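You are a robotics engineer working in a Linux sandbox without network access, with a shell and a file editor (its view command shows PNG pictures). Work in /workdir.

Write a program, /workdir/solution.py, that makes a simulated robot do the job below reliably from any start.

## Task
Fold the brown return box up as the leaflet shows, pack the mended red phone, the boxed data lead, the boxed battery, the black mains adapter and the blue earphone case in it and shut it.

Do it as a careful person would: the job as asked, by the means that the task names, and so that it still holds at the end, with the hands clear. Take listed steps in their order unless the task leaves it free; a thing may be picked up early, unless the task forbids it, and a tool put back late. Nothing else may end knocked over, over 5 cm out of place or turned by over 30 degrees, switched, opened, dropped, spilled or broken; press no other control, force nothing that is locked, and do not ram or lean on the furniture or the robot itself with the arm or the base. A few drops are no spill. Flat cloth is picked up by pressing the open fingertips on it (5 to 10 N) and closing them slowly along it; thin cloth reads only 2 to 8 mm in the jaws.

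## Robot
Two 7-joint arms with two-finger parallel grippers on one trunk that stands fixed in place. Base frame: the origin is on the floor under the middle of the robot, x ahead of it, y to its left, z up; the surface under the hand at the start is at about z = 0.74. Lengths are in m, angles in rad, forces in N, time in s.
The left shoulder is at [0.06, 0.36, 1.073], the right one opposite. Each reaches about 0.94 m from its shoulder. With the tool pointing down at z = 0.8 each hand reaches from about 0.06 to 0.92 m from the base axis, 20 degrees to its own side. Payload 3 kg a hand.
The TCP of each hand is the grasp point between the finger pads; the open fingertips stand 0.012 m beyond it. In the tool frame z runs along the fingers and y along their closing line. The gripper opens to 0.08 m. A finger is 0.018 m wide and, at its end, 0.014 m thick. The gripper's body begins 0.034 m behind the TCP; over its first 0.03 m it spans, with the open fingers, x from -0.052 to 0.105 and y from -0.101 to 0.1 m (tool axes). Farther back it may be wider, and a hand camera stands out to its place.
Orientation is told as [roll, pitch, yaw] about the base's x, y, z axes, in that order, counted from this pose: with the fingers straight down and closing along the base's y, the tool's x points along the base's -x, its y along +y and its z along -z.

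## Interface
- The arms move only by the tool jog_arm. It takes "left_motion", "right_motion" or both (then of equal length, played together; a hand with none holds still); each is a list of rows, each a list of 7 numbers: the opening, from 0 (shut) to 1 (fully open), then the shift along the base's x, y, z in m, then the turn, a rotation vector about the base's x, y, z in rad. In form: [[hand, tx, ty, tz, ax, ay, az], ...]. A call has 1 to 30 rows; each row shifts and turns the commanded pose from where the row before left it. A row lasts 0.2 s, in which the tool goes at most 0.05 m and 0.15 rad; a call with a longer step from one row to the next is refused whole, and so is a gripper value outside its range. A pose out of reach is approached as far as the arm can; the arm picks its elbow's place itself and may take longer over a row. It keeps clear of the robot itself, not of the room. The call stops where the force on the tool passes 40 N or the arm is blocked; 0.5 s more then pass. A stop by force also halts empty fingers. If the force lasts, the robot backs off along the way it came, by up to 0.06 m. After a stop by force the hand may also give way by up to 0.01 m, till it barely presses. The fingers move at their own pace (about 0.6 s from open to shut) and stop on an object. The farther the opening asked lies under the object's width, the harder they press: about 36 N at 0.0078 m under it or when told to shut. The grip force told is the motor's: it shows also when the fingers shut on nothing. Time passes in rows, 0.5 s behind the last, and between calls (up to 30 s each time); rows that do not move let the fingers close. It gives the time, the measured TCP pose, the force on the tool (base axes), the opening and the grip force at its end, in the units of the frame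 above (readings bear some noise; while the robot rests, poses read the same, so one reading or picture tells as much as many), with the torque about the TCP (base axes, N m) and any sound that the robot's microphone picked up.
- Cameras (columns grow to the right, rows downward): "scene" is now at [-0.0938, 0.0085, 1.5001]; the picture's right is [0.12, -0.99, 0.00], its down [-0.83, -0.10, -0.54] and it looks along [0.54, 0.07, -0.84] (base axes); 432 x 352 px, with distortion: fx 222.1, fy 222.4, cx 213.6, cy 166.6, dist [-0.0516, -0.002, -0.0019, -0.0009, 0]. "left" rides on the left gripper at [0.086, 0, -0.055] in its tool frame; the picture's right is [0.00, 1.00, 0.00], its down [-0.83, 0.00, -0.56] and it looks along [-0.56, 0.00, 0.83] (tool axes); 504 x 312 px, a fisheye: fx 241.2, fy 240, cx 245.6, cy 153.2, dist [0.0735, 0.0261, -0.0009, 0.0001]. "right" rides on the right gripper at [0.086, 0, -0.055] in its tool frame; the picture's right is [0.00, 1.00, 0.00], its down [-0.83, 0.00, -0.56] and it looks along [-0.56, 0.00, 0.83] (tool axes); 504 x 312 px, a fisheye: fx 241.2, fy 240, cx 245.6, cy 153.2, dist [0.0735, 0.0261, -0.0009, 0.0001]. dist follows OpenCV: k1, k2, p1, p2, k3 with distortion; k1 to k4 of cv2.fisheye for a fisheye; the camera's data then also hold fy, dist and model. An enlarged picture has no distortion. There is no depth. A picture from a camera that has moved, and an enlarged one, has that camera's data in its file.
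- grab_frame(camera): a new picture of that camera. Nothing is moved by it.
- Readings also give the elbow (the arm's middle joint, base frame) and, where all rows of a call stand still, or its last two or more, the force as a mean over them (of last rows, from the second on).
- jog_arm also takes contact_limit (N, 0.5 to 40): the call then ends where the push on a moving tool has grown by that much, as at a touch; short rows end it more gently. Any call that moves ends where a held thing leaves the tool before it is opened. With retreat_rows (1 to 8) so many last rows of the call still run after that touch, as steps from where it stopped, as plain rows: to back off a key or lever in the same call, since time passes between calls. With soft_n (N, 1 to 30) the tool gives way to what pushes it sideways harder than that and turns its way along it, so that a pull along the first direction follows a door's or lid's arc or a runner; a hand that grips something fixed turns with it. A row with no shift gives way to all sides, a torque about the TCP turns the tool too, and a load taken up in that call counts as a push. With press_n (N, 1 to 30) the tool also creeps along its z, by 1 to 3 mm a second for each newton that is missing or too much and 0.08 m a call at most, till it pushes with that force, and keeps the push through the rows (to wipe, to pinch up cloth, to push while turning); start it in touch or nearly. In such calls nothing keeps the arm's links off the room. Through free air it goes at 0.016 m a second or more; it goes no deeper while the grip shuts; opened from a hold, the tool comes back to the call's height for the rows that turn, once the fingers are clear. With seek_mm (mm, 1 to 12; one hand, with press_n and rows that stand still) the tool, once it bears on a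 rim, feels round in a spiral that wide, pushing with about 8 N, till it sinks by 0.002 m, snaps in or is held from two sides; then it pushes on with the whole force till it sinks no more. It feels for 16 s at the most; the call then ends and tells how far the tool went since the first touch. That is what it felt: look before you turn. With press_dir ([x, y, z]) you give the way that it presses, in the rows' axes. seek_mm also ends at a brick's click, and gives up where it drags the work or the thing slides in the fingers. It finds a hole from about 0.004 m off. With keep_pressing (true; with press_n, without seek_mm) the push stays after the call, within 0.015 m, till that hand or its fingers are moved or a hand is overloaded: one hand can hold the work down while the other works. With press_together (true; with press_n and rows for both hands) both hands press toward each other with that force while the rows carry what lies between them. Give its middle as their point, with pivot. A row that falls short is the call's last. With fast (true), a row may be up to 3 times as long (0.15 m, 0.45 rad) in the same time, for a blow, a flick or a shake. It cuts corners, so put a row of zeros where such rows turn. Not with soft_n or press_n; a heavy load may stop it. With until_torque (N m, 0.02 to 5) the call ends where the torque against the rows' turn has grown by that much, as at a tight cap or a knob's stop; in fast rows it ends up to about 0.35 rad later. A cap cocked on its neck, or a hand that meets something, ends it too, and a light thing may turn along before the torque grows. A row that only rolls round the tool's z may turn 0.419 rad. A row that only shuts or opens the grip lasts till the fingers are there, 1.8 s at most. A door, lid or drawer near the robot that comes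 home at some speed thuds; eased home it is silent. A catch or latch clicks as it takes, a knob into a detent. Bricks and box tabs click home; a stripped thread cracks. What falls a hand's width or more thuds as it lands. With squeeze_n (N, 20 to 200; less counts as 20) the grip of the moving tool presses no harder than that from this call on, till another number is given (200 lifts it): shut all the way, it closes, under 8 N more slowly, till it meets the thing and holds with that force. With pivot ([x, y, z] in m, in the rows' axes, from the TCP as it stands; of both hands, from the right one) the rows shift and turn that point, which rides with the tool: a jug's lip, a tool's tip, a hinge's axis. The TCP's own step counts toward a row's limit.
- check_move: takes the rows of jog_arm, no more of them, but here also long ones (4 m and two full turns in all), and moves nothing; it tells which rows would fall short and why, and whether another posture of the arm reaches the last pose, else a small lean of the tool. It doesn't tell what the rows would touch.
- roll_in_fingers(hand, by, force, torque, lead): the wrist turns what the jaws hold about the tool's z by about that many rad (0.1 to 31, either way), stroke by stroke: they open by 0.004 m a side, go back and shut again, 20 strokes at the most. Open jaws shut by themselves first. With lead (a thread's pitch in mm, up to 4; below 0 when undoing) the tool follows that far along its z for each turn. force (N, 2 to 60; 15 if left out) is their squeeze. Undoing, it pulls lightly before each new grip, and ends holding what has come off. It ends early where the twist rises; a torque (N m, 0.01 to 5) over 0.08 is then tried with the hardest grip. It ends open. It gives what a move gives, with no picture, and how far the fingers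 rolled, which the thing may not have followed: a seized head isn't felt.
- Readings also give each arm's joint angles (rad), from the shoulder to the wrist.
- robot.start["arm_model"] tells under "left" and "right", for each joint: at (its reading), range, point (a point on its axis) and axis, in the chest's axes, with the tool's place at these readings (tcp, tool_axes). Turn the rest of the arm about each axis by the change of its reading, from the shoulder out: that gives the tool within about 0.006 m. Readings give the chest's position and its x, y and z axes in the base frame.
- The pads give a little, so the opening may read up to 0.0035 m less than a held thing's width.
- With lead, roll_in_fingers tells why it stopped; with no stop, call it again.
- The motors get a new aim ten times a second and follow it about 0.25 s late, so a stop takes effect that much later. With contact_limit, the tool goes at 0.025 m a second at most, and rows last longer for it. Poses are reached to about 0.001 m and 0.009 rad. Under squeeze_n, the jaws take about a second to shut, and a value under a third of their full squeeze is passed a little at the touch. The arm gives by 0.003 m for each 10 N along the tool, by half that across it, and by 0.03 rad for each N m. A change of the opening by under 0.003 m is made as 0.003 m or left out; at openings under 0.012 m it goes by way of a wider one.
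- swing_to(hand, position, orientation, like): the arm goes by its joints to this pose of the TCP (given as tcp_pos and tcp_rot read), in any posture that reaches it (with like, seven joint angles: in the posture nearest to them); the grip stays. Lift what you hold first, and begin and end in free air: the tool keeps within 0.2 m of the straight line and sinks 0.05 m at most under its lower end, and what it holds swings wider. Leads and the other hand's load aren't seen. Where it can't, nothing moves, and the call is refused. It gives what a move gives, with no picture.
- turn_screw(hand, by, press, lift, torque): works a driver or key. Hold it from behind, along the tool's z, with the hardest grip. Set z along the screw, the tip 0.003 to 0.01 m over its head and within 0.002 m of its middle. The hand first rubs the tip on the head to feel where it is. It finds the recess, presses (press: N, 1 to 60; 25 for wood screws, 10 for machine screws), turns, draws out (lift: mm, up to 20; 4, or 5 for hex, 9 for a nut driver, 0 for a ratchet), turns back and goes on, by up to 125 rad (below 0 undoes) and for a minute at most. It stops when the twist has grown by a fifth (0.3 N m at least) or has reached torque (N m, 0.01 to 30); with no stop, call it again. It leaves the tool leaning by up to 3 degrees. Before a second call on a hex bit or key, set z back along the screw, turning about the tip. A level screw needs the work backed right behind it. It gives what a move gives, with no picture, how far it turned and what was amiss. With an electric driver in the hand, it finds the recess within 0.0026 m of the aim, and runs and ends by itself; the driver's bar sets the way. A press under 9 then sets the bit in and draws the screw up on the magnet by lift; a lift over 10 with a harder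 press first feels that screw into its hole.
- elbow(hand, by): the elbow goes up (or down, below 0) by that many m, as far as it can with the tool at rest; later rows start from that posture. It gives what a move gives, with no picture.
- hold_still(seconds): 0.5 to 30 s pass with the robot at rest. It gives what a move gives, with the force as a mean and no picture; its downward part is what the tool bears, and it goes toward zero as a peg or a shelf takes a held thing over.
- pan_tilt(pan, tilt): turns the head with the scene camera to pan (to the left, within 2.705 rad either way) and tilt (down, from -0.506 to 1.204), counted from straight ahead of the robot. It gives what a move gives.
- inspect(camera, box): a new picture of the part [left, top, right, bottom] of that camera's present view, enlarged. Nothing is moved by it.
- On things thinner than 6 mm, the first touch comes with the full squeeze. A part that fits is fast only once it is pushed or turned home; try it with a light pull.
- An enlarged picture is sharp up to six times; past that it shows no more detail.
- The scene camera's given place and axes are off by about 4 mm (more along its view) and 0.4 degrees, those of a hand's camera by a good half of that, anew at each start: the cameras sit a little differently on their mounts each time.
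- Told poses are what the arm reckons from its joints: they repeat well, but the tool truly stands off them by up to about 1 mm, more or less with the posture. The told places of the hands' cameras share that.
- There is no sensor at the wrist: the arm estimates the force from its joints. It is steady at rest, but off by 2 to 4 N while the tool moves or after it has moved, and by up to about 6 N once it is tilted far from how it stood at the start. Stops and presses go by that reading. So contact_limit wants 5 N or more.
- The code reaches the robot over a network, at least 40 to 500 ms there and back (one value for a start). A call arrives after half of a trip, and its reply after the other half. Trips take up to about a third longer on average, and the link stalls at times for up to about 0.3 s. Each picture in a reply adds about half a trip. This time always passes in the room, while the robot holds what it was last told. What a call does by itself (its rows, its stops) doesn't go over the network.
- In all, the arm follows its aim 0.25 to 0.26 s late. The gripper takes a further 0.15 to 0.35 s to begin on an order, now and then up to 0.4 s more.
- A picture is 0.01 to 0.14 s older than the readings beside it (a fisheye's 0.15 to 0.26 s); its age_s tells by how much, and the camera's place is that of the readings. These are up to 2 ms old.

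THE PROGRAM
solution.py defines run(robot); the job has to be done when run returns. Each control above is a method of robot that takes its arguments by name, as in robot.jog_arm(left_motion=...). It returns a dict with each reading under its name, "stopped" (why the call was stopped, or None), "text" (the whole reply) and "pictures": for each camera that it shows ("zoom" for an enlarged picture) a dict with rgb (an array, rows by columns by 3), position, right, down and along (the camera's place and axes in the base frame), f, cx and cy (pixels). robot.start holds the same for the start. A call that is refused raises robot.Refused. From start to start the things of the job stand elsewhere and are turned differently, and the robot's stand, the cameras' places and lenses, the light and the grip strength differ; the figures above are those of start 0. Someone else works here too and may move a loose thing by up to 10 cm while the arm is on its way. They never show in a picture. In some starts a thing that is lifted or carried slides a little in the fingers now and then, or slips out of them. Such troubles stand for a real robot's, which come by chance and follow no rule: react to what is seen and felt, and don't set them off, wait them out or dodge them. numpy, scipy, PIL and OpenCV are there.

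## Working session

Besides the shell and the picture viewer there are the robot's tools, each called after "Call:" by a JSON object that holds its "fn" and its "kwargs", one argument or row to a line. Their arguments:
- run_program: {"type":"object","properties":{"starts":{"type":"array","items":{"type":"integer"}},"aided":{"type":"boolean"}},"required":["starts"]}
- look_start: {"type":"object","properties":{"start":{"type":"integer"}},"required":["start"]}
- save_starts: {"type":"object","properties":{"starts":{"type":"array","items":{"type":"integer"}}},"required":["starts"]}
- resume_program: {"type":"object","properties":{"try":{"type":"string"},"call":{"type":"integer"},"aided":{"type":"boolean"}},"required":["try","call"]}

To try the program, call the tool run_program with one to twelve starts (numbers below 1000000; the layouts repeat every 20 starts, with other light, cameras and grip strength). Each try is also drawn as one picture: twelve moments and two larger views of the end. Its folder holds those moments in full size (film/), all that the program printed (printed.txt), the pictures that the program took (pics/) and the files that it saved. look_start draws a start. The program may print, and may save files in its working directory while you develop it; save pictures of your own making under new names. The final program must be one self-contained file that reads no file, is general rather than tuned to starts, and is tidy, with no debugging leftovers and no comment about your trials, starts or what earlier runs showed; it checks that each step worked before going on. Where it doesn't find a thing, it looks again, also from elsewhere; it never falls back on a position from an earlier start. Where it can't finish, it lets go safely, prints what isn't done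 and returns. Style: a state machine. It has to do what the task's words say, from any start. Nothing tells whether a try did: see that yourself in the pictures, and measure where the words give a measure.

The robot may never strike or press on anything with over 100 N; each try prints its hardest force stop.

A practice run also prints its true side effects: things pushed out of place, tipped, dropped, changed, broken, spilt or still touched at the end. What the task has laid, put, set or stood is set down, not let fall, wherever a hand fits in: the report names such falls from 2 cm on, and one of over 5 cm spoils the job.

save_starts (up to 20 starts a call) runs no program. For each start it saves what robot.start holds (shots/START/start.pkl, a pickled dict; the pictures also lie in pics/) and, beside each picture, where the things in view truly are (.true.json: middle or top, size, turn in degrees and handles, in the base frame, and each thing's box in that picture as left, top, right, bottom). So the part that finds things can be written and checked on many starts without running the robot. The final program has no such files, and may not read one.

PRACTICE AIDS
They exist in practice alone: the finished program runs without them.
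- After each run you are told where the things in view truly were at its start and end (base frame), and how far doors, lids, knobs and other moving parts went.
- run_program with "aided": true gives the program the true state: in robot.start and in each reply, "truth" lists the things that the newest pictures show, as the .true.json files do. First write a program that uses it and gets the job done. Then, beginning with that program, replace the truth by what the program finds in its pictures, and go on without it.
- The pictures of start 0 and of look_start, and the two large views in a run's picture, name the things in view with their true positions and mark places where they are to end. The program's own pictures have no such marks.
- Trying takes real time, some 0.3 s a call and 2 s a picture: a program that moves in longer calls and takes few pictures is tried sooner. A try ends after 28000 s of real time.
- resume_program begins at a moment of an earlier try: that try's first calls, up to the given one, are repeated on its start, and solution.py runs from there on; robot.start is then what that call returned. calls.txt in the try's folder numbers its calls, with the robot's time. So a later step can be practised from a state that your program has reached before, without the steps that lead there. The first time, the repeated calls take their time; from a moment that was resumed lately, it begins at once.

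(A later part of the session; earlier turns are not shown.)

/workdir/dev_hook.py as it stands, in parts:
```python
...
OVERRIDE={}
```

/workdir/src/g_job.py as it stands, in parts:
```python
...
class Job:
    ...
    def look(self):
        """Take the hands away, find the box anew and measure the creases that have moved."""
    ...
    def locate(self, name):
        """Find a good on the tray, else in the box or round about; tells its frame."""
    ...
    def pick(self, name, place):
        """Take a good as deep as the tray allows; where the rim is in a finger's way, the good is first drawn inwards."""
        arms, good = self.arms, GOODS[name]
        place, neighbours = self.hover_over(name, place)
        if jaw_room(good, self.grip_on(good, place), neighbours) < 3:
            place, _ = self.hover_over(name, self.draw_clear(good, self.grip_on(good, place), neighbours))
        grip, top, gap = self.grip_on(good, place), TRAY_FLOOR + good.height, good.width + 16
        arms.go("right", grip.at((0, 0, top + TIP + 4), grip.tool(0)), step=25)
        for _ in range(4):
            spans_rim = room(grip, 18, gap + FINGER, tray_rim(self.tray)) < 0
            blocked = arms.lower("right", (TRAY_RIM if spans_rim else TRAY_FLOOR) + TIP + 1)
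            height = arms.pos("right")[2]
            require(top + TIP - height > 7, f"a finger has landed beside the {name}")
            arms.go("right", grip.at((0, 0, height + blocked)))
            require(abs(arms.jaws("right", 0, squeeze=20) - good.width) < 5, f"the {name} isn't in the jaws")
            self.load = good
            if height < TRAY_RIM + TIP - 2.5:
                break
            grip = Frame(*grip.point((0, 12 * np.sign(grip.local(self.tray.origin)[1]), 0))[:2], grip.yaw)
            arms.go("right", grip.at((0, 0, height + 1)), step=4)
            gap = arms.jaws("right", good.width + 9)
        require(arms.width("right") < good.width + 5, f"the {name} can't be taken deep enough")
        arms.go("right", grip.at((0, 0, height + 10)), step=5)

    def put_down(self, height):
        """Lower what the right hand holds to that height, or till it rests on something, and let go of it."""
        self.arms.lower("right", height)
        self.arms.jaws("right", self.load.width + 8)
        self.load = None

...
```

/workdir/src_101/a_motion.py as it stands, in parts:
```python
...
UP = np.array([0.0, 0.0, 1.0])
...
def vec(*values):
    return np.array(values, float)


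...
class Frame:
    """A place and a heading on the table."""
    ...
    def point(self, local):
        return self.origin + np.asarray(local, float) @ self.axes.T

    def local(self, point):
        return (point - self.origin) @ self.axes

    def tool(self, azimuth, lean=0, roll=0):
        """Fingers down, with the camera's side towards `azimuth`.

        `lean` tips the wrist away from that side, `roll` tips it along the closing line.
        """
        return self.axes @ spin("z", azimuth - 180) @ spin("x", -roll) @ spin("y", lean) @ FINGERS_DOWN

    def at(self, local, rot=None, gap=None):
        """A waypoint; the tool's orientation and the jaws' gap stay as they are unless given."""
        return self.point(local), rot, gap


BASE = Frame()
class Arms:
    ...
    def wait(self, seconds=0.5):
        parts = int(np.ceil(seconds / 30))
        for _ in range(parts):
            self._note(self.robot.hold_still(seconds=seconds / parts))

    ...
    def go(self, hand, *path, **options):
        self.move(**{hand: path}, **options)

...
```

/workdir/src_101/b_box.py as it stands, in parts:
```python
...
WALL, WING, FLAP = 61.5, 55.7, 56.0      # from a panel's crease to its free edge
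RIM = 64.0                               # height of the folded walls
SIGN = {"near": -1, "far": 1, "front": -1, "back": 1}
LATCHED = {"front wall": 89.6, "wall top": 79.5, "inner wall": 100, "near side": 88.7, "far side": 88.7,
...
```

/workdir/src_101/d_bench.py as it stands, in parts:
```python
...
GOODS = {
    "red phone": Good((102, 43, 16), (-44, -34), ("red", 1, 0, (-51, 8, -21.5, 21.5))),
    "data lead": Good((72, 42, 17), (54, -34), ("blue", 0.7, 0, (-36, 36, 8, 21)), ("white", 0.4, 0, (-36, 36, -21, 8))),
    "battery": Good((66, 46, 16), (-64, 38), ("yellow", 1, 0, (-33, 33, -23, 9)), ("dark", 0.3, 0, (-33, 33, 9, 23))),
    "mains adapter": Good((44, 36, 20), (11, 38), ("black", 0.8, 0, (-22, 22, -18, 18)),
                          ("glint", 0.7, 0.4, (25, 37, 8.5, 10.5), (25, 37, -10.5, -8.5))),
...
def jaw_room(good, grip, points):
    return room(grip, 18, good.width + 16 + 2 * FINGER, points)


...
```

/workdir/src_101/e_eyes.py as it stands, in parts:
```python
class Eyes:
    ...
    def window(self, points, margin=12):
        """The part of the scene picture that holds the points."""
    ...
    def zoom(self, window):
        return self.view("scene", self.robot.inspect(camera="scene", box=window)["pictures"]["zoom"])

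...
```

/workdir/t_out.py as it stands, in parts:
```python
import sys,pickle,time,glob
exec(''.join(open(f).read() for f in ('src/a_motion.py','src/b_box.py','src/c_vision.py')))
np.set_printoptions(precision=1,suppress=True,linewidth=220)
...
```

View /workdir/v/m.png

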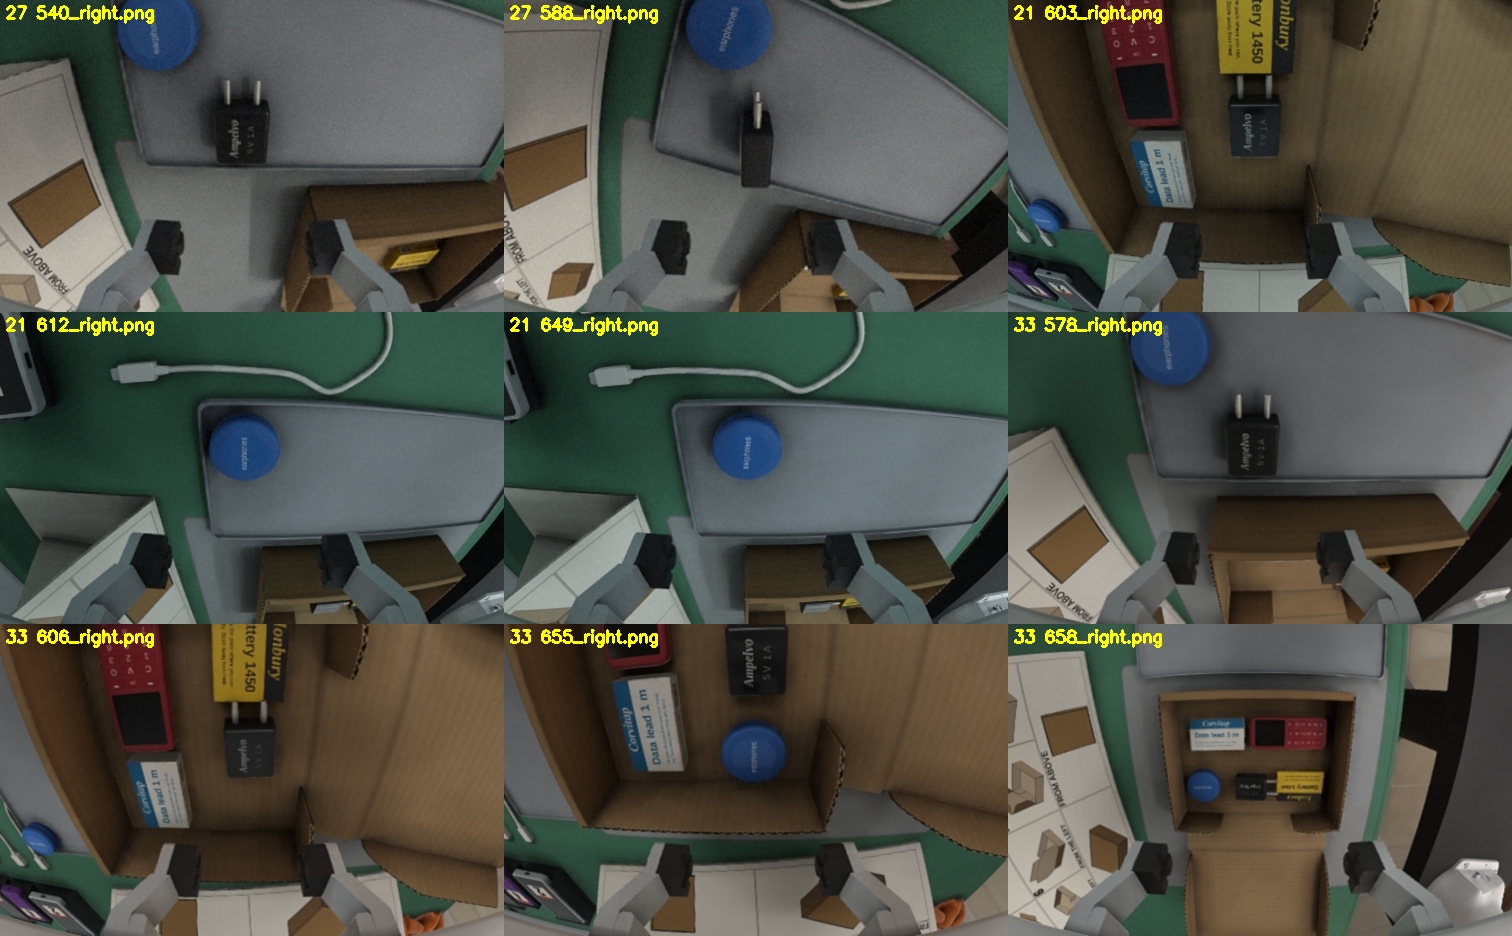

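```bash
cd /workdir && python3 - <<'E'
p='src/g_job.py'; s=open(p).read()
s=s.replace('''            grip = Frame(*grip.point((0, 12 * np.sign(grip.local(self.tray.origin)[1]), 0))[:2], grip.yaw)
''','''            pull = np.clip(jaw_room(good, grip, neighbours), 10, 20) * np.sign(grip.local(self.tray.origin)[1])
            grip = Frame(*grip.point((0, pull, 0))[:2], grip.yaw)
''')
open(p,'w').write(s)
p='src/d_bench.py'; s=open(p).read()
s=s.replace("(66, 46, 16), (-64, 38)","(66, 46, 16), (-65, 38)").replace("(44, 36, 20), (11, 38)","(44, 36, 20), (17, 38)")
open(p,'w').write(s)
p='src/b_box.py'; s=open(p).read()
s=s.replace("RIM = 64.0                               # height of the folded walls\n","")
open(p,'w').write(s)
E
cat > x4.py <<'E'
def show(job,robot):
    arms=job.arms; job.look()
    for name in GOODS:
        place=job.locate(name); job.pick(name,place); p,r=arms.aim['right']; p=p.copy()
        q=vec(520,-300,300)
        arms.go('right',BASE.at((*p[:2],200)),BASE.at(q,BASE.tool(300,-50)),BASE.at(q,BASE.tool(310,-100)),step=30)
        arms.wait(); job.eyes.zoom(job.eyes.window(q+vec(-60,0,60)*vec(1,0,1)*np.array([[1],[-1]])))
        arms.go('right',BASE.at(q,BASE.tool(300,-50)),BASE.at((*p[:2],200),r),BASE.at(p+10*UP),step=30); job.put_down(19); arms.go('right',BASE.at(p+80*UP),step=30)
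OVERRIDE[12]=show
E
./build.py dev tries=1 stop=13 resume=094_start0:12 extra=x4.py
```

```text
try 094_start0 call 452
```

Call:
{"fn": "resume_program", "kwargs": {
  "try": "094_start0",
  "call": 452,
  "aided": true
}}

```text
start 0: the program ran to its end; ended at 892 s after 50 calls; force stops 0; side effects: none; picture: runs/103_start0/film.png
truly, at the start (base frame, m): brown return box middle [0.434, 0.16, 0.741], turned 3.0 degrees; mended red phone middle [0.329, -0.192, 0.752], turned -90.0 degrees; brown return box inside top [0.434, 0.162, 0.743], turned 3.0 degrees; boxed data lead middle [0.404, -0.174, 0.752], turned -90.0 degrees; boxed battery middle [0.478, -0.212, 0.752], turned -90.0 degrees; black mains adapter middle [0.549, -0.168, 0.754], turned -90.0 degrees; blue earphone case middle [0.599, -0.23, 0.753], turned -90.0 degrees; box leaflet middle [0.789, 0.08, 0.873], turned -89.0 degrees; grey goods tray middle [0.461, -0.192, 0.744], turned -90.0 degrees; white charging lead middle [0.567, -0.31, 0.742]; brown return box right side middle [0.576, 0.167, 0.741], turned to 0.0 degrees (shut 90.0, open 0.0); black charging lead middle [0.567, -0.434, 0.742]; brown return box right front ear middle [0.581, 0.049, 0.741], turned to -0.0 degrees (shut 90.0, open 0.0); small flat plug middle [0.666, -0.284, 0.744], turned -90.0 degrees; wide plug middle [0.667, -0.336, 0.744], turned -90.0 degrees; brown return box right back ear middle [0.57, 0.284, 0.741], turned to 0.0 degrees (shut 90.0, open 0.0)
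truly, at the end (base frame, m): brown return box middle [0.518, -0.01, 0.741], turned 0.0 degrees; mended red phone middle [0.343, -0.192, 0.752], turned -90.0 degrees; brown return box inside top [0.518, -0.008, 0.743], turned 0.0 degrees; boxed data lead middle [0.405, -0.174, 0.752], turned -90.0 degrees; boxed battery middle [0.478, -0.212, 0.752], turned -90.0 degrees; black mains adapter middle [0.549, -0.168, 0.754], turned -90.0 degrees; blue earphone case middle [0.599, -0.23, 0.753], turned -90.0 degrees; grey goods tray middle [0.461, -0.192, 0.744], turned -90.0 degrees; brown return box wall top middle [0.519, -0.099, 0.803], turned to 82.0 degrees (shut 90.0, open 0.0); brown return box front wall middle [0.519, -0.102, 0.772], turned to 89.6 degrees (shut 90.0, open 0.0); brown return box inner wall middle [0.519, -0.095, 0.773], turned to 97.3 degrees (shut 90.0, open 0.0); brown return box left side middle [0.407, -0.011, 0.772], turned to 91.2 degrees (shut 90.0, open 0.0); brown return box right front ear middle [0.601, -0.098, 0.773], turned to 89.6 degrees (shut 90.0, open 0.0); white charging lead middle [0.567, -0.31, 0.742]; brown return box left back ear middle [0.436, 0.076, 0.771], turned to 92.9 degrees (shut 90.0, open 0.0); brown return box right side middle [0.63, -0.009, 0.772], turned to 88.9 degrees (shut 90.0, open 0.0)
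truly, parts that move: brown return box right side turns from 90 (shut) to 0 (open) degrees: 0 at the start, 0 to 147 on the way, 88.9 at the end; brown return box right front ear turns from 90 (shut) to 0 (open) degrees: -0 at the start, -27.9 to 170 on the way, 89.6 at the end; brown return box right back ear turns from 90 (shut) to 0 (open) degrees: 0 at the start, -27.9 to 172 on the way, 93.7 at the end; brown return box lid flap turns from 90 (shut) to 0 (open) degrees: -0 at the start, -0 to 124.2 on the way, 65.9 at the end; brown return box lid turns from 90 (shut) to 0 (open) degrees: 0 at the start, -0.1 to 33 on the way, 0.5 at the end; brown return box right lid wing turns from 90 (shut) to 0 (open) degrees: 0 at the start, 0 to 164.6 on the way, 89.5 at the end; brown return box left lid wing turns from 90 (shut) to 0 (open) degrees: 0 at the start, 0 to 167 on the way, 91.3 at the end; brown return box back wall turns from 90 (shut) to 0 (open) degrees: -0 at the start, -0.7 to 30.1 on the way, 17.9 at the end
12 pack the red phone @452
  look@456 (518,-11,0.6) err 0.4 -1.3 0.6 q=0.79
!! 12 pack the red phone @501: there is no room for the jaws
   q [-0.531, -0.328, 0.024, 2.588, 0.007, 0.888, -1.299] [0.265, 0.024, 0.218, 2.759, 0.002, 0.358, -1.087]
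   {'wt': 82.0, 'fw': 89.6, 'iw': 97.3, 'ls': 91.2, 'rfe': 89.6, 'lbe': 92.9, 'rs': 88.9}
end state 12/19 calls 502 clock 888.0 real 89
```

```bash
cd /workdir; ls; wc -l src/* final_102.py solution.py; diff -r src src_101
```

```text
_t.py
build.py
dev_hook.py
dv.py
ends.py
final_102.py
kin.py
last.sh
lib.py
mk.sh
mont.py
pics
py
runs
shots
sm.py
solution.py
src
src_082
src_089
src_092
src_098
src_101
start0
t_bench.py
t_cal.py
t_crease.py
t_crease2.py
t_g2.py
t_goods.py
t_moved.py
t_out.py
t_set.py
tr.sh
v
vis.py
w.sh
x1.py
x2.py
x3.py
x4.py
   230 src/a_motion.py
   119 src/b_box.py
   255 src/c_vision.py
   160 src/d_bench.py
    44 src/e_eyes.py
   195 src/f_folds.py
   421 src/g_job.py
    19 src/h_run.py
  1443 final_102.py
  1573 solution.py
  4459 total
diff -r src/b_box.py src_101/b_box.py
8a9
> RIM = 64.0                               # height of the folded walls
diff -r src/d_bench.py src_101/d_bench.py
28,29c28,29
<     "battery": Good((66, 46, 16), (-65, 38), ("yellow", 1, 0, (-33, 33, -23, 9)), ("dark", 0.3, 0, (-33, 33, 9, 23))),
<     "mains adapter": Good((44, 36, 20), (17, 38), ("black", 0.8, 0, (-22, 22, -18, 18)),
---
>     "battery": Good((66, 46, 16), (-64, 38), ("yellow", 1, 0, (-33, 33, -23, 9)), ("dark", 0.3, 0, (-33, 33, 9, 23))),
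>     "mains adapter": Good((44, 36, 20), (11, 38), ("black", 0.8, 0, (-22, 22, -18, 18)),
diff -r src/g_job.py src_101/g_job.py
315,316c315
<             pull = np.clip(jaw_room(good, grip, neighbours), 10, 20) * np.sign(grip.local(self.tray.origin)[1])
<             grip = Frame(*grip.point((0, pull, 0))[:2], grip.yaw)
---
>             grip = Frame(*grip.point((0, 12 * np.sign(grip.local(self.tray.origin)[1]), 0))[:2], grip.yaw)
```

```bash
cd /workdir; cat src/a_motion.py src/b_box.py
```

```text
"""Fold the return box, pack the five goods in it and shut it.

Lengths are in mm, angles in degrees, and heights count from the table top.
The box frame has its origin in the middle of the box's base: v runs towards
the lid, u across it and away from the robot.
"""
from contextlib import suppress
from itertools import cycle

import cv2
import numpy as np
from scipy.optimize import least_squares
from scipy.spatial.transform import Rotation

HANDS = ("left", "right")
OTHER = {"left": "right", "right": "left"}
TABLE_Z = 740.0
FINGERS_DOWN = np.diag([-1.0, 1.0, -1.0])
UP = np.array([0.0, 0.0, 1.0])
TIP = 12.2            # from the TCP to the fingertips
FINGER = 12.5         # thickness of a fingertip
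BODY_END = 101.0      # half length of the gripper's body
BODY_FOOT = 35.3      # from the TCP up to the gripper's body
PARK = {"left": ((420, 560, 270), 135), "right": ((450, -440, 270), 225)}
PARK_POSTURE = {"left": [-0.5, -0.35, 0.0, 2.6, 0.0, 0.9, -1.3],
                "right": [-0.2, -0.35, 0.0, 2.6, 0.0, 0.9, -1.0]}
MID_AZIMUTH = {"left": 115, "right": 245}


class Setback(Exception):
    """A step did not go as planned."""


class Slip(Setback):
    """What the jaws held has left them."""


def require(condition, complaint):
    if not condition:
        raise Setback(complaint)


def vec(*values):
    return np.array(values, float)


def sin(angle):
    return np.sin(np.radians(angle))


def cos(angle):
    return np.cos(np.radians(angle))


def spin(axis, angle):
    return Rotation.from_euler(axis, angle, degrees=True).as_matrix()


def wrap(angle, middle=0.0):
    return (angle - middle + 180) % 360 - 180 + middle


class Frame:
    """A place and a heading on the table."""

    def __init__(self, x=0.0, y=0.0, yaw=0.0):
        self.x, self.y, self.yaw = x, y, yaw
        self.origin = vec(x, y, 0)
        self.axes = spin("z", yaw)

    def point(self, local):
        return self.origin + np.asarray(local, float) @ self.axes.T

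    def local(self, point):
        return (point - self.origin) @ self.axes

    def tool(self, azimuth, lean=0, roll=0):
        """Fingers down, with the camera's side towards `azimuth`.

        `lean` tips the wrist away from that side, `roll` tips it along the closing line.
        """
        return self.axes @ spin("z", azimuth - 180) @ spin("x", -roll) @ spin("y", lean) @ FINGERS_DOWN

    def at(self, local, rot=None, gap=None):
        """A waypoint; the tool's orientation and the jaws' gap stay as they are unless given."""
        return self.point(local), rot, gap


BASE = Frame()


class Arms:
    """Both arms, moved through waypoints."""

    def __init__(self, robot):
        self.robot = robot
        self.reading = robot.start
        self.clicks = 0
        self.aim = {}
        self.gap = {hand: self.width(hand) for hand in HANDS}
        self.resync(*HANDS)

    def pos(self, hand):
        return np.array(self.reading[hand + "_tcp_pos"]) * 1000 - UP * TABLE_Z

    def rot(self, hand):
        return Rotation.from_euler("xyz", self.reading[hand + "_tcp_rot"]).as_matrix() @ FINGERS_DOWN

    def force(self, hand):
        return np.array(self.reading[hand + "_force"])

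    def width(self, hand):
        return self.reading[hand + "_width"] * 1000

    def clearance(self, hand):
        """The TCP's height when the shut fingertips, as they are tilted, touch the table."""
        return np.abs(self.aim[hand][1][2]) @ (8, 12, TIP)

    def resync(self, *hands):
        for hand in hands:
            self.aim[hand] = self.pos(hand), self.rot(hand)

    def _note(self, reading):
        self.reading = reading
        self.clicks += reading["text"].count("click")

    def wait(self, seconds=0.5):
        parts = int(np.ceil(seconds / 30))
        for _ in range(parts):
            self._note(self.robot.hold_still(seconds=seconds / parts))

    def _rows(self, paths, step, turn):
        """Cut the paths into rows of jog_arm, with both hands in step."""
        aim = {hand: self.aim[hand] for hand in paths}
        rows = {hand: [] for hand in paths}
        for k in range(max(map(len, paths.values()))):
            legs, count = {}, 1
            for hand, path in paths.items():
                pos, rot, gap = path[min(k, len(path) - 1)]
                pos = aim[hand][0] if pos is None else pos
                rot = aim[hand][1] if rot is None else rot
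                self.gap[hand] = self.gap[hand] if gap is None else gap
                shift = pos - aim[hand][0]
                twist = Rotation.from_matrix(rot @ aim[hand][1].T).as_rotvec()
                count = max(count, np.linalg.norm(shift) / step, np.degrees(np.linalg.norm(twist)) / turn)
                legs[hand] = np.r_[shift / 1000, twist]
                aim[hand] = pos, rot
            count = int(np.ceil(count))
            for hand in paths:
                opening = float(np.clip(self.gap[hand] / 80, 0, 1))
                rows[hand] += [[opening, *(legs[hand] / count).tolist()]] * count
        return rows

    def move(self, step=40, turn=7.5, squeeze=None, **paths):
        """Play the paths given as left= and right=; raises Setback if a hand doesn't get through."""
        rows = self._rows(paths, step, turn)
        options = {} if squeeze is None else {"squeeze_n": squeeze}
        for first in range(0, len(next(iter(rows.values()))), 30):
            part = {hand: rows[hand][first:first + 30] for hand in rows}
            self._note(self.robot.jog_arm(**{hand + "_motion": part[hand] for hand in part}, **options))
            for hand in part:
                pos, rot = self.aim[hand]
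                for row in np.array(part[hand]):
                    pos, rot = pos + row[1:4] * 1000, Rotation.from_rotvec(row[4:]).as_matrix() @ rot
                self.aim[hand] = pos, rot
            why = self.reading["stopped"]
            if not why and any(np.linalg.norm(self.pos(hand) - self.aim[hand][0]) > 16 for hand in part):
                why = "a hand fell short of its aim"
            if why:
                self.resync(*HANDS)
                raise Slip(why) if "held thing" in why else Setback(why)

    def go(self, hand, *path, **options):
        self.move(**{hand: path}, **options)

    def jaws(self, hand, gap, squeeze=None, pos=None):
        """Set the jaws' gap, wait till the fingers are at rest and tell the width that they reached."""
        with suppress(Slip):
            self.go(hand, (pos, None, gap), squeeze=squeeze)
        for _ in range(6):
            before = self.width(hand)
            if abs(before - gap) < 1:
                break
            self.wait()
            if abs(self.width(hand) - before) < 0.3:
                break
        return self.width(hand)

    def lower(self, hand, height, force=6):
        """Go down to that height in short steps, or till something bears the hand; tells whether it did."""
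        rest = self.force(hand)
        x, y, top = self.aim[hand][0]
        for z in np.linspace(top, height, int(np.ceil((top - height) / 2.5)) + 1)[1:]:
            self.go(hand, BASE.at((x, y, z)))
            if (self.force(hand) - rest)[2] > force:
                return True
        return False

    def _route(self, hand, goal, height):
        """Up and across to above the goal, turning the wrist the way that its joint allows."""
        pos, rot = self.aim[hand]
        azimuths = [wrap(np.degrees(np.arctan2(r[1, 0], r[0, 0])), MID_AZIMUTH[hand]) for r in (rot, goal[1])]
        start, end = vec(*pos[:2], max(pos[2], height)), vec(*goal[0][:2], max(goal[0][2], height))
        return [(start, None, None), ((start + end) / 2, BASE.tool(np.mean(azimuths)), None), (end, goal[1], goal[2])]

    def travel(self, height=150, **goals):
        self.move(step=45, **{hand: self._route(hand, goal, height) for hand, goal in goals.items()})
        self.resync(*goals)      # the robot shifts its own aim whenever it lets go of something
        if any(np.linalg.norm(self.pos(hand) - goal[0]) > 2 for hand, goal in goals.items()):
            self.move(step=20, **{hand: [goal] for hand, goal in goals.items()})

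    def swing(self, hand, goal, posture):
        """Go to the goal by the joints, into the posture nearest to the given one."""
        pos, rot, _ = goal
        for _ in range(3):
            with suppress(self.robot.Refused):
                self._note(self.robot.swing_to(
                    hand=hand, position=((pos + UP * TABLE_Z) / 1000).tolist(), like=list(posture),
                    orientation=Rotation.from_matrix(rot @ FINGERS_DOWN).as_euler("xyz").tolist()))
                self.resync(hand)
                return self.go(hand, goal)
        raise Setback(f"the {hand} arm finds no way into its posture")

    def park(self, *hands, height=150):
        """Take the hands out of the scene camera's view, with the elbows up."""
        goals = {hand: BASE.at(PARK[hand][0], BASE.tool(PARK[hand][1])) for hand in hands or HANDS}
        self.travel(height, **goals)
        for hand, goal in goals.items():
            if abs(self.reading[hand + "_joint angles"][2]) > 0.5:
                self.swing(hand, goal, PARK_POSTURE[hand])


# ---------------------------------------------------------------- the box

CARD = 3.0
SIDE_U, WALL_V, EAR_V, WING_U = 111.5, 91.5, 88.5, 105.5
LID_V, FLAP_V = 153.0, 325.0
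WALL, WING, FLAP = 61.5, 55.7, 56.0      # from a panel's crease to its free edge
SIGN = {"near": -1, "far": 1, "front": -1, "back": 1}
LATCHED = {"front wall": 89.6, "wall top": 79.5, "inner wall": 100, "near side": 88.7, "far side": 88.7,
           "near front ear": 89.6, "far front ear": 89.6}
UNLATCHED = [{"front wall": wall, "wall top": top, "inner wall": inner}
             for wall, top, inner in ((0, 0, 0), (5, 0, 0), (15, 20, 3), (40, 35, 5), (58, 52, 42), (58, 42, 68))]
OPEN = {"back wall": 23, "lid": 8, "flap": 25}
SHUT = {"back wall": 88, "lid": 92, "flap": 87, "near wing": 88, "far wing": 88}
AJAR = {"back wall": 44, "lid": 42, "flap": 60}


class Panel:
    """One panel of the flat blank, hinged on its parent."""

    def __init__(self, parent, hinge, outward, outline):
        self.parent = parent
        self.hinge = vec(*hinge, CARD / 2)
        self.axis = np.cross(vec(*outward, 0), UP)
        corners = np.array([(u, v, CARD / 2) for u, v in outline])
        if np.cross(corners, np.roll(corners, -1, 0))[:, 2].sum() < 0:
            corners = corners[::-1]
        self.corners = corners
        edges = np.roll(corners, -1, 0) - corners
        lengths = np.linalg.norm(edges, axis=1)
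        self.edge_normals = np.cross(edges / lengths[:, None], UP)
        counts = np.round(lengths / 6).astype(int)
        self.points = np.concatenate([corner + np.outer((np.arange(n) + 0.5) / n, edge)
                                      for corner, edge, n in zip(corners, edges, counts)])
        self.normals = np.repeat(self.edge_normals, counts, 0)

    def covers(self, points):
        return (points @ self.edge_normals.T < (self.corners * self.edge_normals).sum(1)).all(1)


def blank_panels():
    def strip(half, v0, v1):
        return [(-half, v0), (half, v0), (half, v1), (-half, v1)]

    panels = {
        "base": Panel(None, (0, 0), (1, 0), strip(SIDE_U, -WALL_V, WALL_V)),
        "front wall": Panel("base", (0, -WALL_V), (0, -1), strip(113, -WALL_V, -152.7)),
        "wall top": Panel("front wall", (0, -152.7), (0, -1), strip(109, -151.2, -161)),
        "inner wall": Panel("wall top", (0, -159.5), (0, -1), [(-109, -159.5), (109, -159.5), (106.5, -219.7), (-106.5, -219.7)]),
        "back wall": Panel("base", (0, WALL_V), (0, 1), strip(111, WALL_V, LID_V)),
        "lid": Panel("back wall", (0, LID_V), (0, 1), strip(WING_U, LID_V, FLAP_V)),
        "flap": Panel("lid", (0, FLAP_V), (0, 1), [(-103.5, FLAP_V), (103.5, FLAP_V), (91, 381), (-91, 381)]),
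    }
    wing = [(0, 160), (11.5, 162.5), (23.5, 170.5), (35.5, 183), (46, 200.5), (WING, 220), (WING, 301.5), (0, 322.3)]
    for side in ("near", "far"):
        s = SIGN[side]
        panels[f"{side} side"] = Panel("base", (s * SIDE_U, 0), (s, 0), [
            (s * u, v) for u, v in [(SIDE_U, -EAR_V), (173, -EAR_V), (173, EAR_V), (SIDE_U, EAR_V)]])
        panels[f"{side} wing"] = Panel("lid", (s * WING_U, 0), (s, 0), [(s * (WING_U + d), v) for d, v in wing])
        for end in ("front", "back"):
            e = SIGN[end]
            panels[f"{side} {end} ear"] = Panel(f"{side} side", (0, e * EAR_V), (0, e), [
                (s * u, e * v) for u, v in [(115, EAR_V), (171, EAR_V), (171, 129), (161, 149), (115, 149)]])
    for name, panel in panels.items():
        joined = [other for key, other in panels.items() if key == panel.parent or other.parent == name]
        panel.cut = ~np.any([other.covers(panel.points + 2 * panel.normals) for other in joined], 0)
    return panels


PANELS = blank_panels()


class Box(Frame):
    """The box's place on the table and the angles of its creases."""

    def __init__(self, x, y, yaw, angles=None):
        super().__init__(x, y, yaw)
        self.angles = dict(angles or dict.fromkeys(PANELS, 0.0))

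    def moved(self, x, y, yaw):
        return Box(x, y, yaw, self.angles)

    def folded(self, angles):
        return Box(self.x, self.y, self.yaw, {**self.angles, **angles})

    def is_latched(self):
        return LATCHED.items() <= self.angles.items()

    def loose_creases(self):
        return [name for name, angle in self.angles.items() if abs(angle) > 2 and not (self.is_latched() and name in LATCHED)]

    def placements(self):
        """For each panel, the rotation and shift that take it from the flat blank to its place."""
        placed = {None: (self.axes, self.origin)}
        for name, panel in PANELS.items():
            rot, shift = placed[panel.parent]
            fold = cv2.Rodrigues(panel.axis * np.radians(self.angles[name]))[0]
            placed[name] = rot @ fold, shift + rot @ (panel.hinge - fold @ panel.hinge)
        del placed[None]
        return placed

    def faces(self, eye):
        """As placements, for that face of each panel which is turned to the eye."""
        return {name: (rot, shift + rot[:, 2] * np.sign((eye - shift - rot @ PANELS[name].hinge) @ rot[:, 2]) * CARD / 2)
                for name, (rot, shift) in self.placements().items()}

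    def corners(self):
        return np.concatenate([PANELS[name].corners @ rot.T + shift
                               for name, (rot, shift) in self.placements().items()])

    def place_of(self, name, point):
        """Where a point of a panel of the flat blank has gone, in the box's frame."""
        rot, shift = self.placements()[name]
        return self.local(rot @ point + shift)

    def spot(self, u, v):
        """As place_of, for a point on the upper face of the base or the lid."""
        return self.place_of("lid" if v > LID_V else "base", (u, v, CARD))
```

```bash
cd /workdir; cat src/d_bench.py src/e_eyes.py
```

```text
# ---------------------------------------------------------------- the bench and the goods

LEAFLET_WIDTH = 420
TRAY_LENGTH, TRAY_WIDTH, TRAY_FLOOR, TRAY_RIM = 340, 140, 4.0, 9.0


class Good:
    """One of the things to pack: its size, its place in the box and its patches of colour.

    A patch is a colour, its weight in a match, its depth as a share of the height, and rectangles u0, u1, v0, v1.
    """

    def __init__(self, size, berth, *patches, is_round=False):
        self.length, self.width, self.height = size
        self.span = -self.length / 2, self.length / 2, -self.width / 2, self.width / 2
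        self.patches, self.berth, self.is_round = patches, berth, is_round

    def footprint(self):
        points = np.concatenate([grid(*span) for span in (self.span, *self.patches[-1][3:])])
        return points[np.linalg.norm(points, axis=1) <= self.width / 2] if self.is_round else points


GOODS = {
    "red phone": Good((102, 43, 16), (-44, -34), ("red", 1, 0, (-51, 8, -21.5, 21.5))),
    "data lead": Good((72, 42, 17), (54, -34), ("blue", 0.7, 0, (-36, 36, 8, 21)), ("white", 0.4, 0, (-36, 36, -21, 8))),
    "battery": Good((66, 46, 16), (-65, 38), ("yellow", 1, 0, (-33, 33, -23, 9)), ("dark", 0.3, 0, (-33, 33, 9, 23))),
    "mains adapter": Good((44, 36, 20), (17, 38), ("black", 0.8, 0, (-22, 22, -18, 18)),
                          ("glint", 0.7, 0.4, (25, 37, 8.5, 10.5), (25, 37, -10.5, -8.5))),
    "earphone case": Good((48, 48, 18), (75, 40), ("blue", 1, 0, (-24, 24, -24, 24)), is_round=True),
}


def grid(u0, u1, v0, v1):
    """Points all over a rectangle."""
    return np.array([(u, v, 0) for u in np.linspace(u0, u1, int((u1 - u0) / 3) + 1)
                     for v in np.linspace(v0, v1, int((v1 - v0) / 3) + 1)])


def tray_rim(tray):
    points = grid(-TRAY_LENGTH / 2, TRAY_LENGTH / 2, -TRAY_WIDTH / 2, TRAY_WIDTH / 2)
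    return tray.point(points[(np.abs(points[:, :2]) == (TRAY_LENGTH / 2, TRAY_WIDTH / 2)).any(1)])


def room(frame, length, width, points):
    """How far the points keep out of a rectangle round the frame's origin."""
    return (np.abs(frame.local(points))[:, :2] - (length / 2, width / 2)).max(1).min(initial=np.inf)


def jaw_room(good, grip, points):
    return room(grip, 18, good.width + 16 + 2 * FINGER, points)


def rectangle(cells, pitch, yaw, u0, u1, v0, v1, is_round=False, shift=(0, 0)):
    """A mask of a rectangle, or of the circle in it, turned by yaw round the mask's middle."""
    mask = np.zeros((2 * cells + 1, 2 * cells + 1), np.uint8)
    corners = [(u0, v0, 0), (u1, v0, 0), (u1, v1, 0), (u0, v1, 0)]
    if is_round:
        corners = [(u1 * cos(angle), v1 * sin(angle), 0) for angle in range(0, 360, 15)]
    fill(mask, Frame(*shift, yaw).point(corners)[:, 1::-1] / pitch + cells)
    return mask


def greenness(view):
    return ramp((view.rgb[..., 1] - view.rgb[..., 0]) / view.light, 0.05, 0.12)


def find_leaflet(view, around, pitch=3):
    """The x of the nearest corner of the leaflet's foot, or None."""
    plan = view.plan(view.rgb.min(2), around, 450, pitch)
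    plan = cv2.morphologyEx(ramp(plan / np.percentile(plan, 98), 0.45, 0.85), cv2.MORPH_CLOSE, np.ones((1, 130 // pitch)))
    half, cells = LEAFLET_WIDTH / 2, 260 // pitch
    parts = [(0.5, (2, 14, -half, half)), (0.9, (14, 110, -half, half)),
             (-0.5, (-14, -2, -half, half)), (-0.5, (-70, -14, -half, half)),
             (-0.2, (2, 40, half + 20, half + 40)), (-0.2, (2, 40, -half - 40, -half - 20))]

    def stencils(yaw):
        return [sum(weight * mean_stencil(rectangle(cells, pitch, yaw, *span)) for weight, span in parts)]

    foot, score = best_match([plan], around, pitch, np.arange(-30, 31, 1.5), stencils, 280)
    return foot.x - half * abs(sin(foot.yaw)) if score > 0.5 else None


def find_table_edge(view, around, pitch=4):
    """The x at which the green table top begins."""
    share = view.plan(greenness(view), around, 480, pitch).mean(1)
    return around.x - 480 + pitch * np.argmax(share > 0.3 * share.max())


def find_tray(view, around, pitch=2):
    """The tray's frame, found by the lines of its rim, or None."""
    shade = cv2.GaussianBlur(view.plan(np.log(view.light), around, 300, pitch, TRAY_RIM / 2), (0, 0), 0.8)
    plans = [ramp(np.abs(cv2.Sobel(shade, cv2.CV_32F, *order)), 0, 0.6) for order in ((1, 0), (0, 1))]
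    plans.append(view.plan(greenness(view), around, 300, pitch))
    a, b = TRAY_LENGTH / 2, TRAY_WIDTH / 2

    def stencils(yaw):
        def part(*span):
            return mean_stencil(rectangle(200 // pitch, pitch, yaw, *span))
        return [part(-a, a, b - 3, b + 1) + part(-a, a, -b - 1, -b + 3),
                (part(a - 3, a + 1, -b, b) + part(-a - 1, -a + 3, -b, b)) / 2, -3 * part(-a, a, -b, b)]

    tray, score = best_match(plans, around, pitch, range(-20, 21, 2), stencils, 80)
    return tray if score > 1 else None


def edge_field(image):
    """The edges of an image, as two planes whose product with another's is high where they run alike, and their strength."""
    image = cv2.GaussianBlur(image.astype(np.float32), (0, 0), 0.8)
    a, b = (np.atleast_3d(cv2.Sobel(image, cv2.CV_32F, *order, scale=1 / 8)) for order in ((1, 0), (0, 1)))
    return (a * a - b * b).sum(2), (2 * a * b).sum(2), (a * a + b * b).sum(2)


def feature_plans(view, around, half, pitch, height):
    """Top views of the edges and, from 0 to 1, of how far each place has each colour."""
    usable = np.ones(view.light.shape, np.float32)
    if view.camera != "scene":
        usable[int(0.68 * len(usable)):] = 0      # the fingers are there
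    usable = cv2.erode(view.plan(usable, around, half, pitch, height), np.ones((3, 3))) > 0.99
    rgb = view.plan(view.rgb, around, half, pitch, height)
    rgb[~usable] = np.median(rgb[usable], 0) if usable.any() else 0
    red, green, blue = np.moveaxis(rgb, -1, 0) / (rgb.sum(2) + 15)
    value = np.minimum(rgb.max(2), 255)
    shade = value / (cv2.medianBlur(value.astype(np.uint8), 2 * int(60 / pitch) + 1) + 1.0)
    plain = ramp(np.ptp([red, green, blue], axis=0), 0.13, 0.07)
    plans = {"red": ramp(red - green, 0.15, 0.27) * ramp(green - blue, 0.06, 0.02),
             "yellow": ramp(green - blue, 0.14, 0.2) * ramp(red - green, 0.18, 0.13),
             "blue": ramp(blue - red, 0.1, 0.2) * ramp(blue - green, 0, 0.04),
             "white": ramp(shade, 1.1, 1.45) * plain,
             "dark": ramp(shade, 0.95, 0.35),
             "glint": ramp(cv2.morphologyEx(np.log(value + 10), cv2.MORPH_TOPHAT, np.ones((9 // pitch,) * 2)), 0.15, 0.6) * plain}
    plans["black"] = plans["dark"] * plain
    plans["bold"] = np.maximum.reduce([plans["red"], plans["yellow"], plans["blue"]])
    straight, slanted, strength = edge_field(np.log(rgb + 20))
    plans.update(straight=straight / (strength + 0.008), slanted=slanted / (strength + 0.008))
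    return {name: plan * usable for name, plan in plans.items()}


def find_good(view, good, around, reach):
    """The frame of a good within `reach` of a place, with u along its length, or None."""
    features = [colour for colour, *_ in good.patches] + ["bold", "straight", "slanted"]
    yaws = [0] if good.is_round else range(0, 360, 6)
    for pitch in (2, 1):
        cells = int((good.length / 2 + 40) / pitch)
        foot = (view.eye[:2] - around.origin[:2]) * good.height / view.eye[2]

        def stencils(yaw):
            outline = np.maximum.reduce([rectangle(cells, pitch, yaw, *good.span, good.is_round, foot * depth)
                                         for depth in (0, 0.5, 1)])
            band = mean_stencil(band_round(outline, 7 // pitch))
            patches = [weight * (mean_stencil(sum(rectangle(cells, pitch, yaw, *span, good.is_round, foot * depth)
                                                  for span in spans)) - band) for _, weight, depth, *spans in good.patches]
            *edges, strength = edge_field(outline)
            return patches + [-band] + [edge / strength.sum() for edge in edges]

        plans = feature_plans(view, around, reach + cells * pitch, pitch, TRAY_FLOOR + good.height)
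        around, score = best_match([plans[name] for name in features], around, pitch, yaws, stencils, reach)
        yaws, reach = [0] if good.is_round else around.yaw + np.arange(-8, 9), 14
    return around if score > 0.85 else None


class Eyes:
    """Takes the pictures and keeps the cameras' calibration."""

    def __init__(self, robot, arms):
        self.robot, self.arms = robot, arms
        self.mounts = {camera: np.zeros(6) for camera in MOUNT_SPREAD}
        self.balances = dict.fromkeys(MOUNT_SPREAD, 1)
        self.pans = cycle((0.15, 0.45, -0.15))
        self.overview = None

    def view(self, camera, picture):
        return View(camera, picture, self.mounts[camera], self.balances[camera])

    def grab(self, camera):
        self.arms.wait()
        return self.view(camera, self.robot.grab_frame(camera=camera)["pictures"][camera])

    def turn_head(self):
        self.robot.pan_tilt(pan=next(self.pans), tilt=1.0)
        self.overview = None

    def window(self, points, margin=12):
        """The part of the scene picture that holds the points."""
        self.overview = self.overview or self.grab("scene")
        size = np.array(self.overview.light.shape[::-1])
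        pixels = self.overview.project(points)
        low, high = pixels.min(0) - margin, pixels.max(0) + margin
        span = size * min(1, ((high - low) / size).max())
        corner = np.clip((low + high - span) / 2, 0, size - span)
        return [int(value) for value in (*corner, *(corner + span))]

    def zoom(self, window):
        return self.view("scene", self.robot.inspect(camera="scene", box=window)["pictures"]["zoom"])

    def zoom_round(self, place, half):
        return self.zoom(self.window(place.point([(u, v, 0) for u in (-half, half) for v in (-half, half)]), 0))

    def from_above(self, hand, point, azimuth, height=260):
        """A picture from a hand that hovers over the point."""
        hover = vec(*point[:2], height) + 20 * vec(cos(azimuth), sin(azimuth), 0)
        self.arms.travel(height, **{hand: BASE.at(hover, BASE.tool(azimuth, 14), 80)})
        return self.grab(hand)
```

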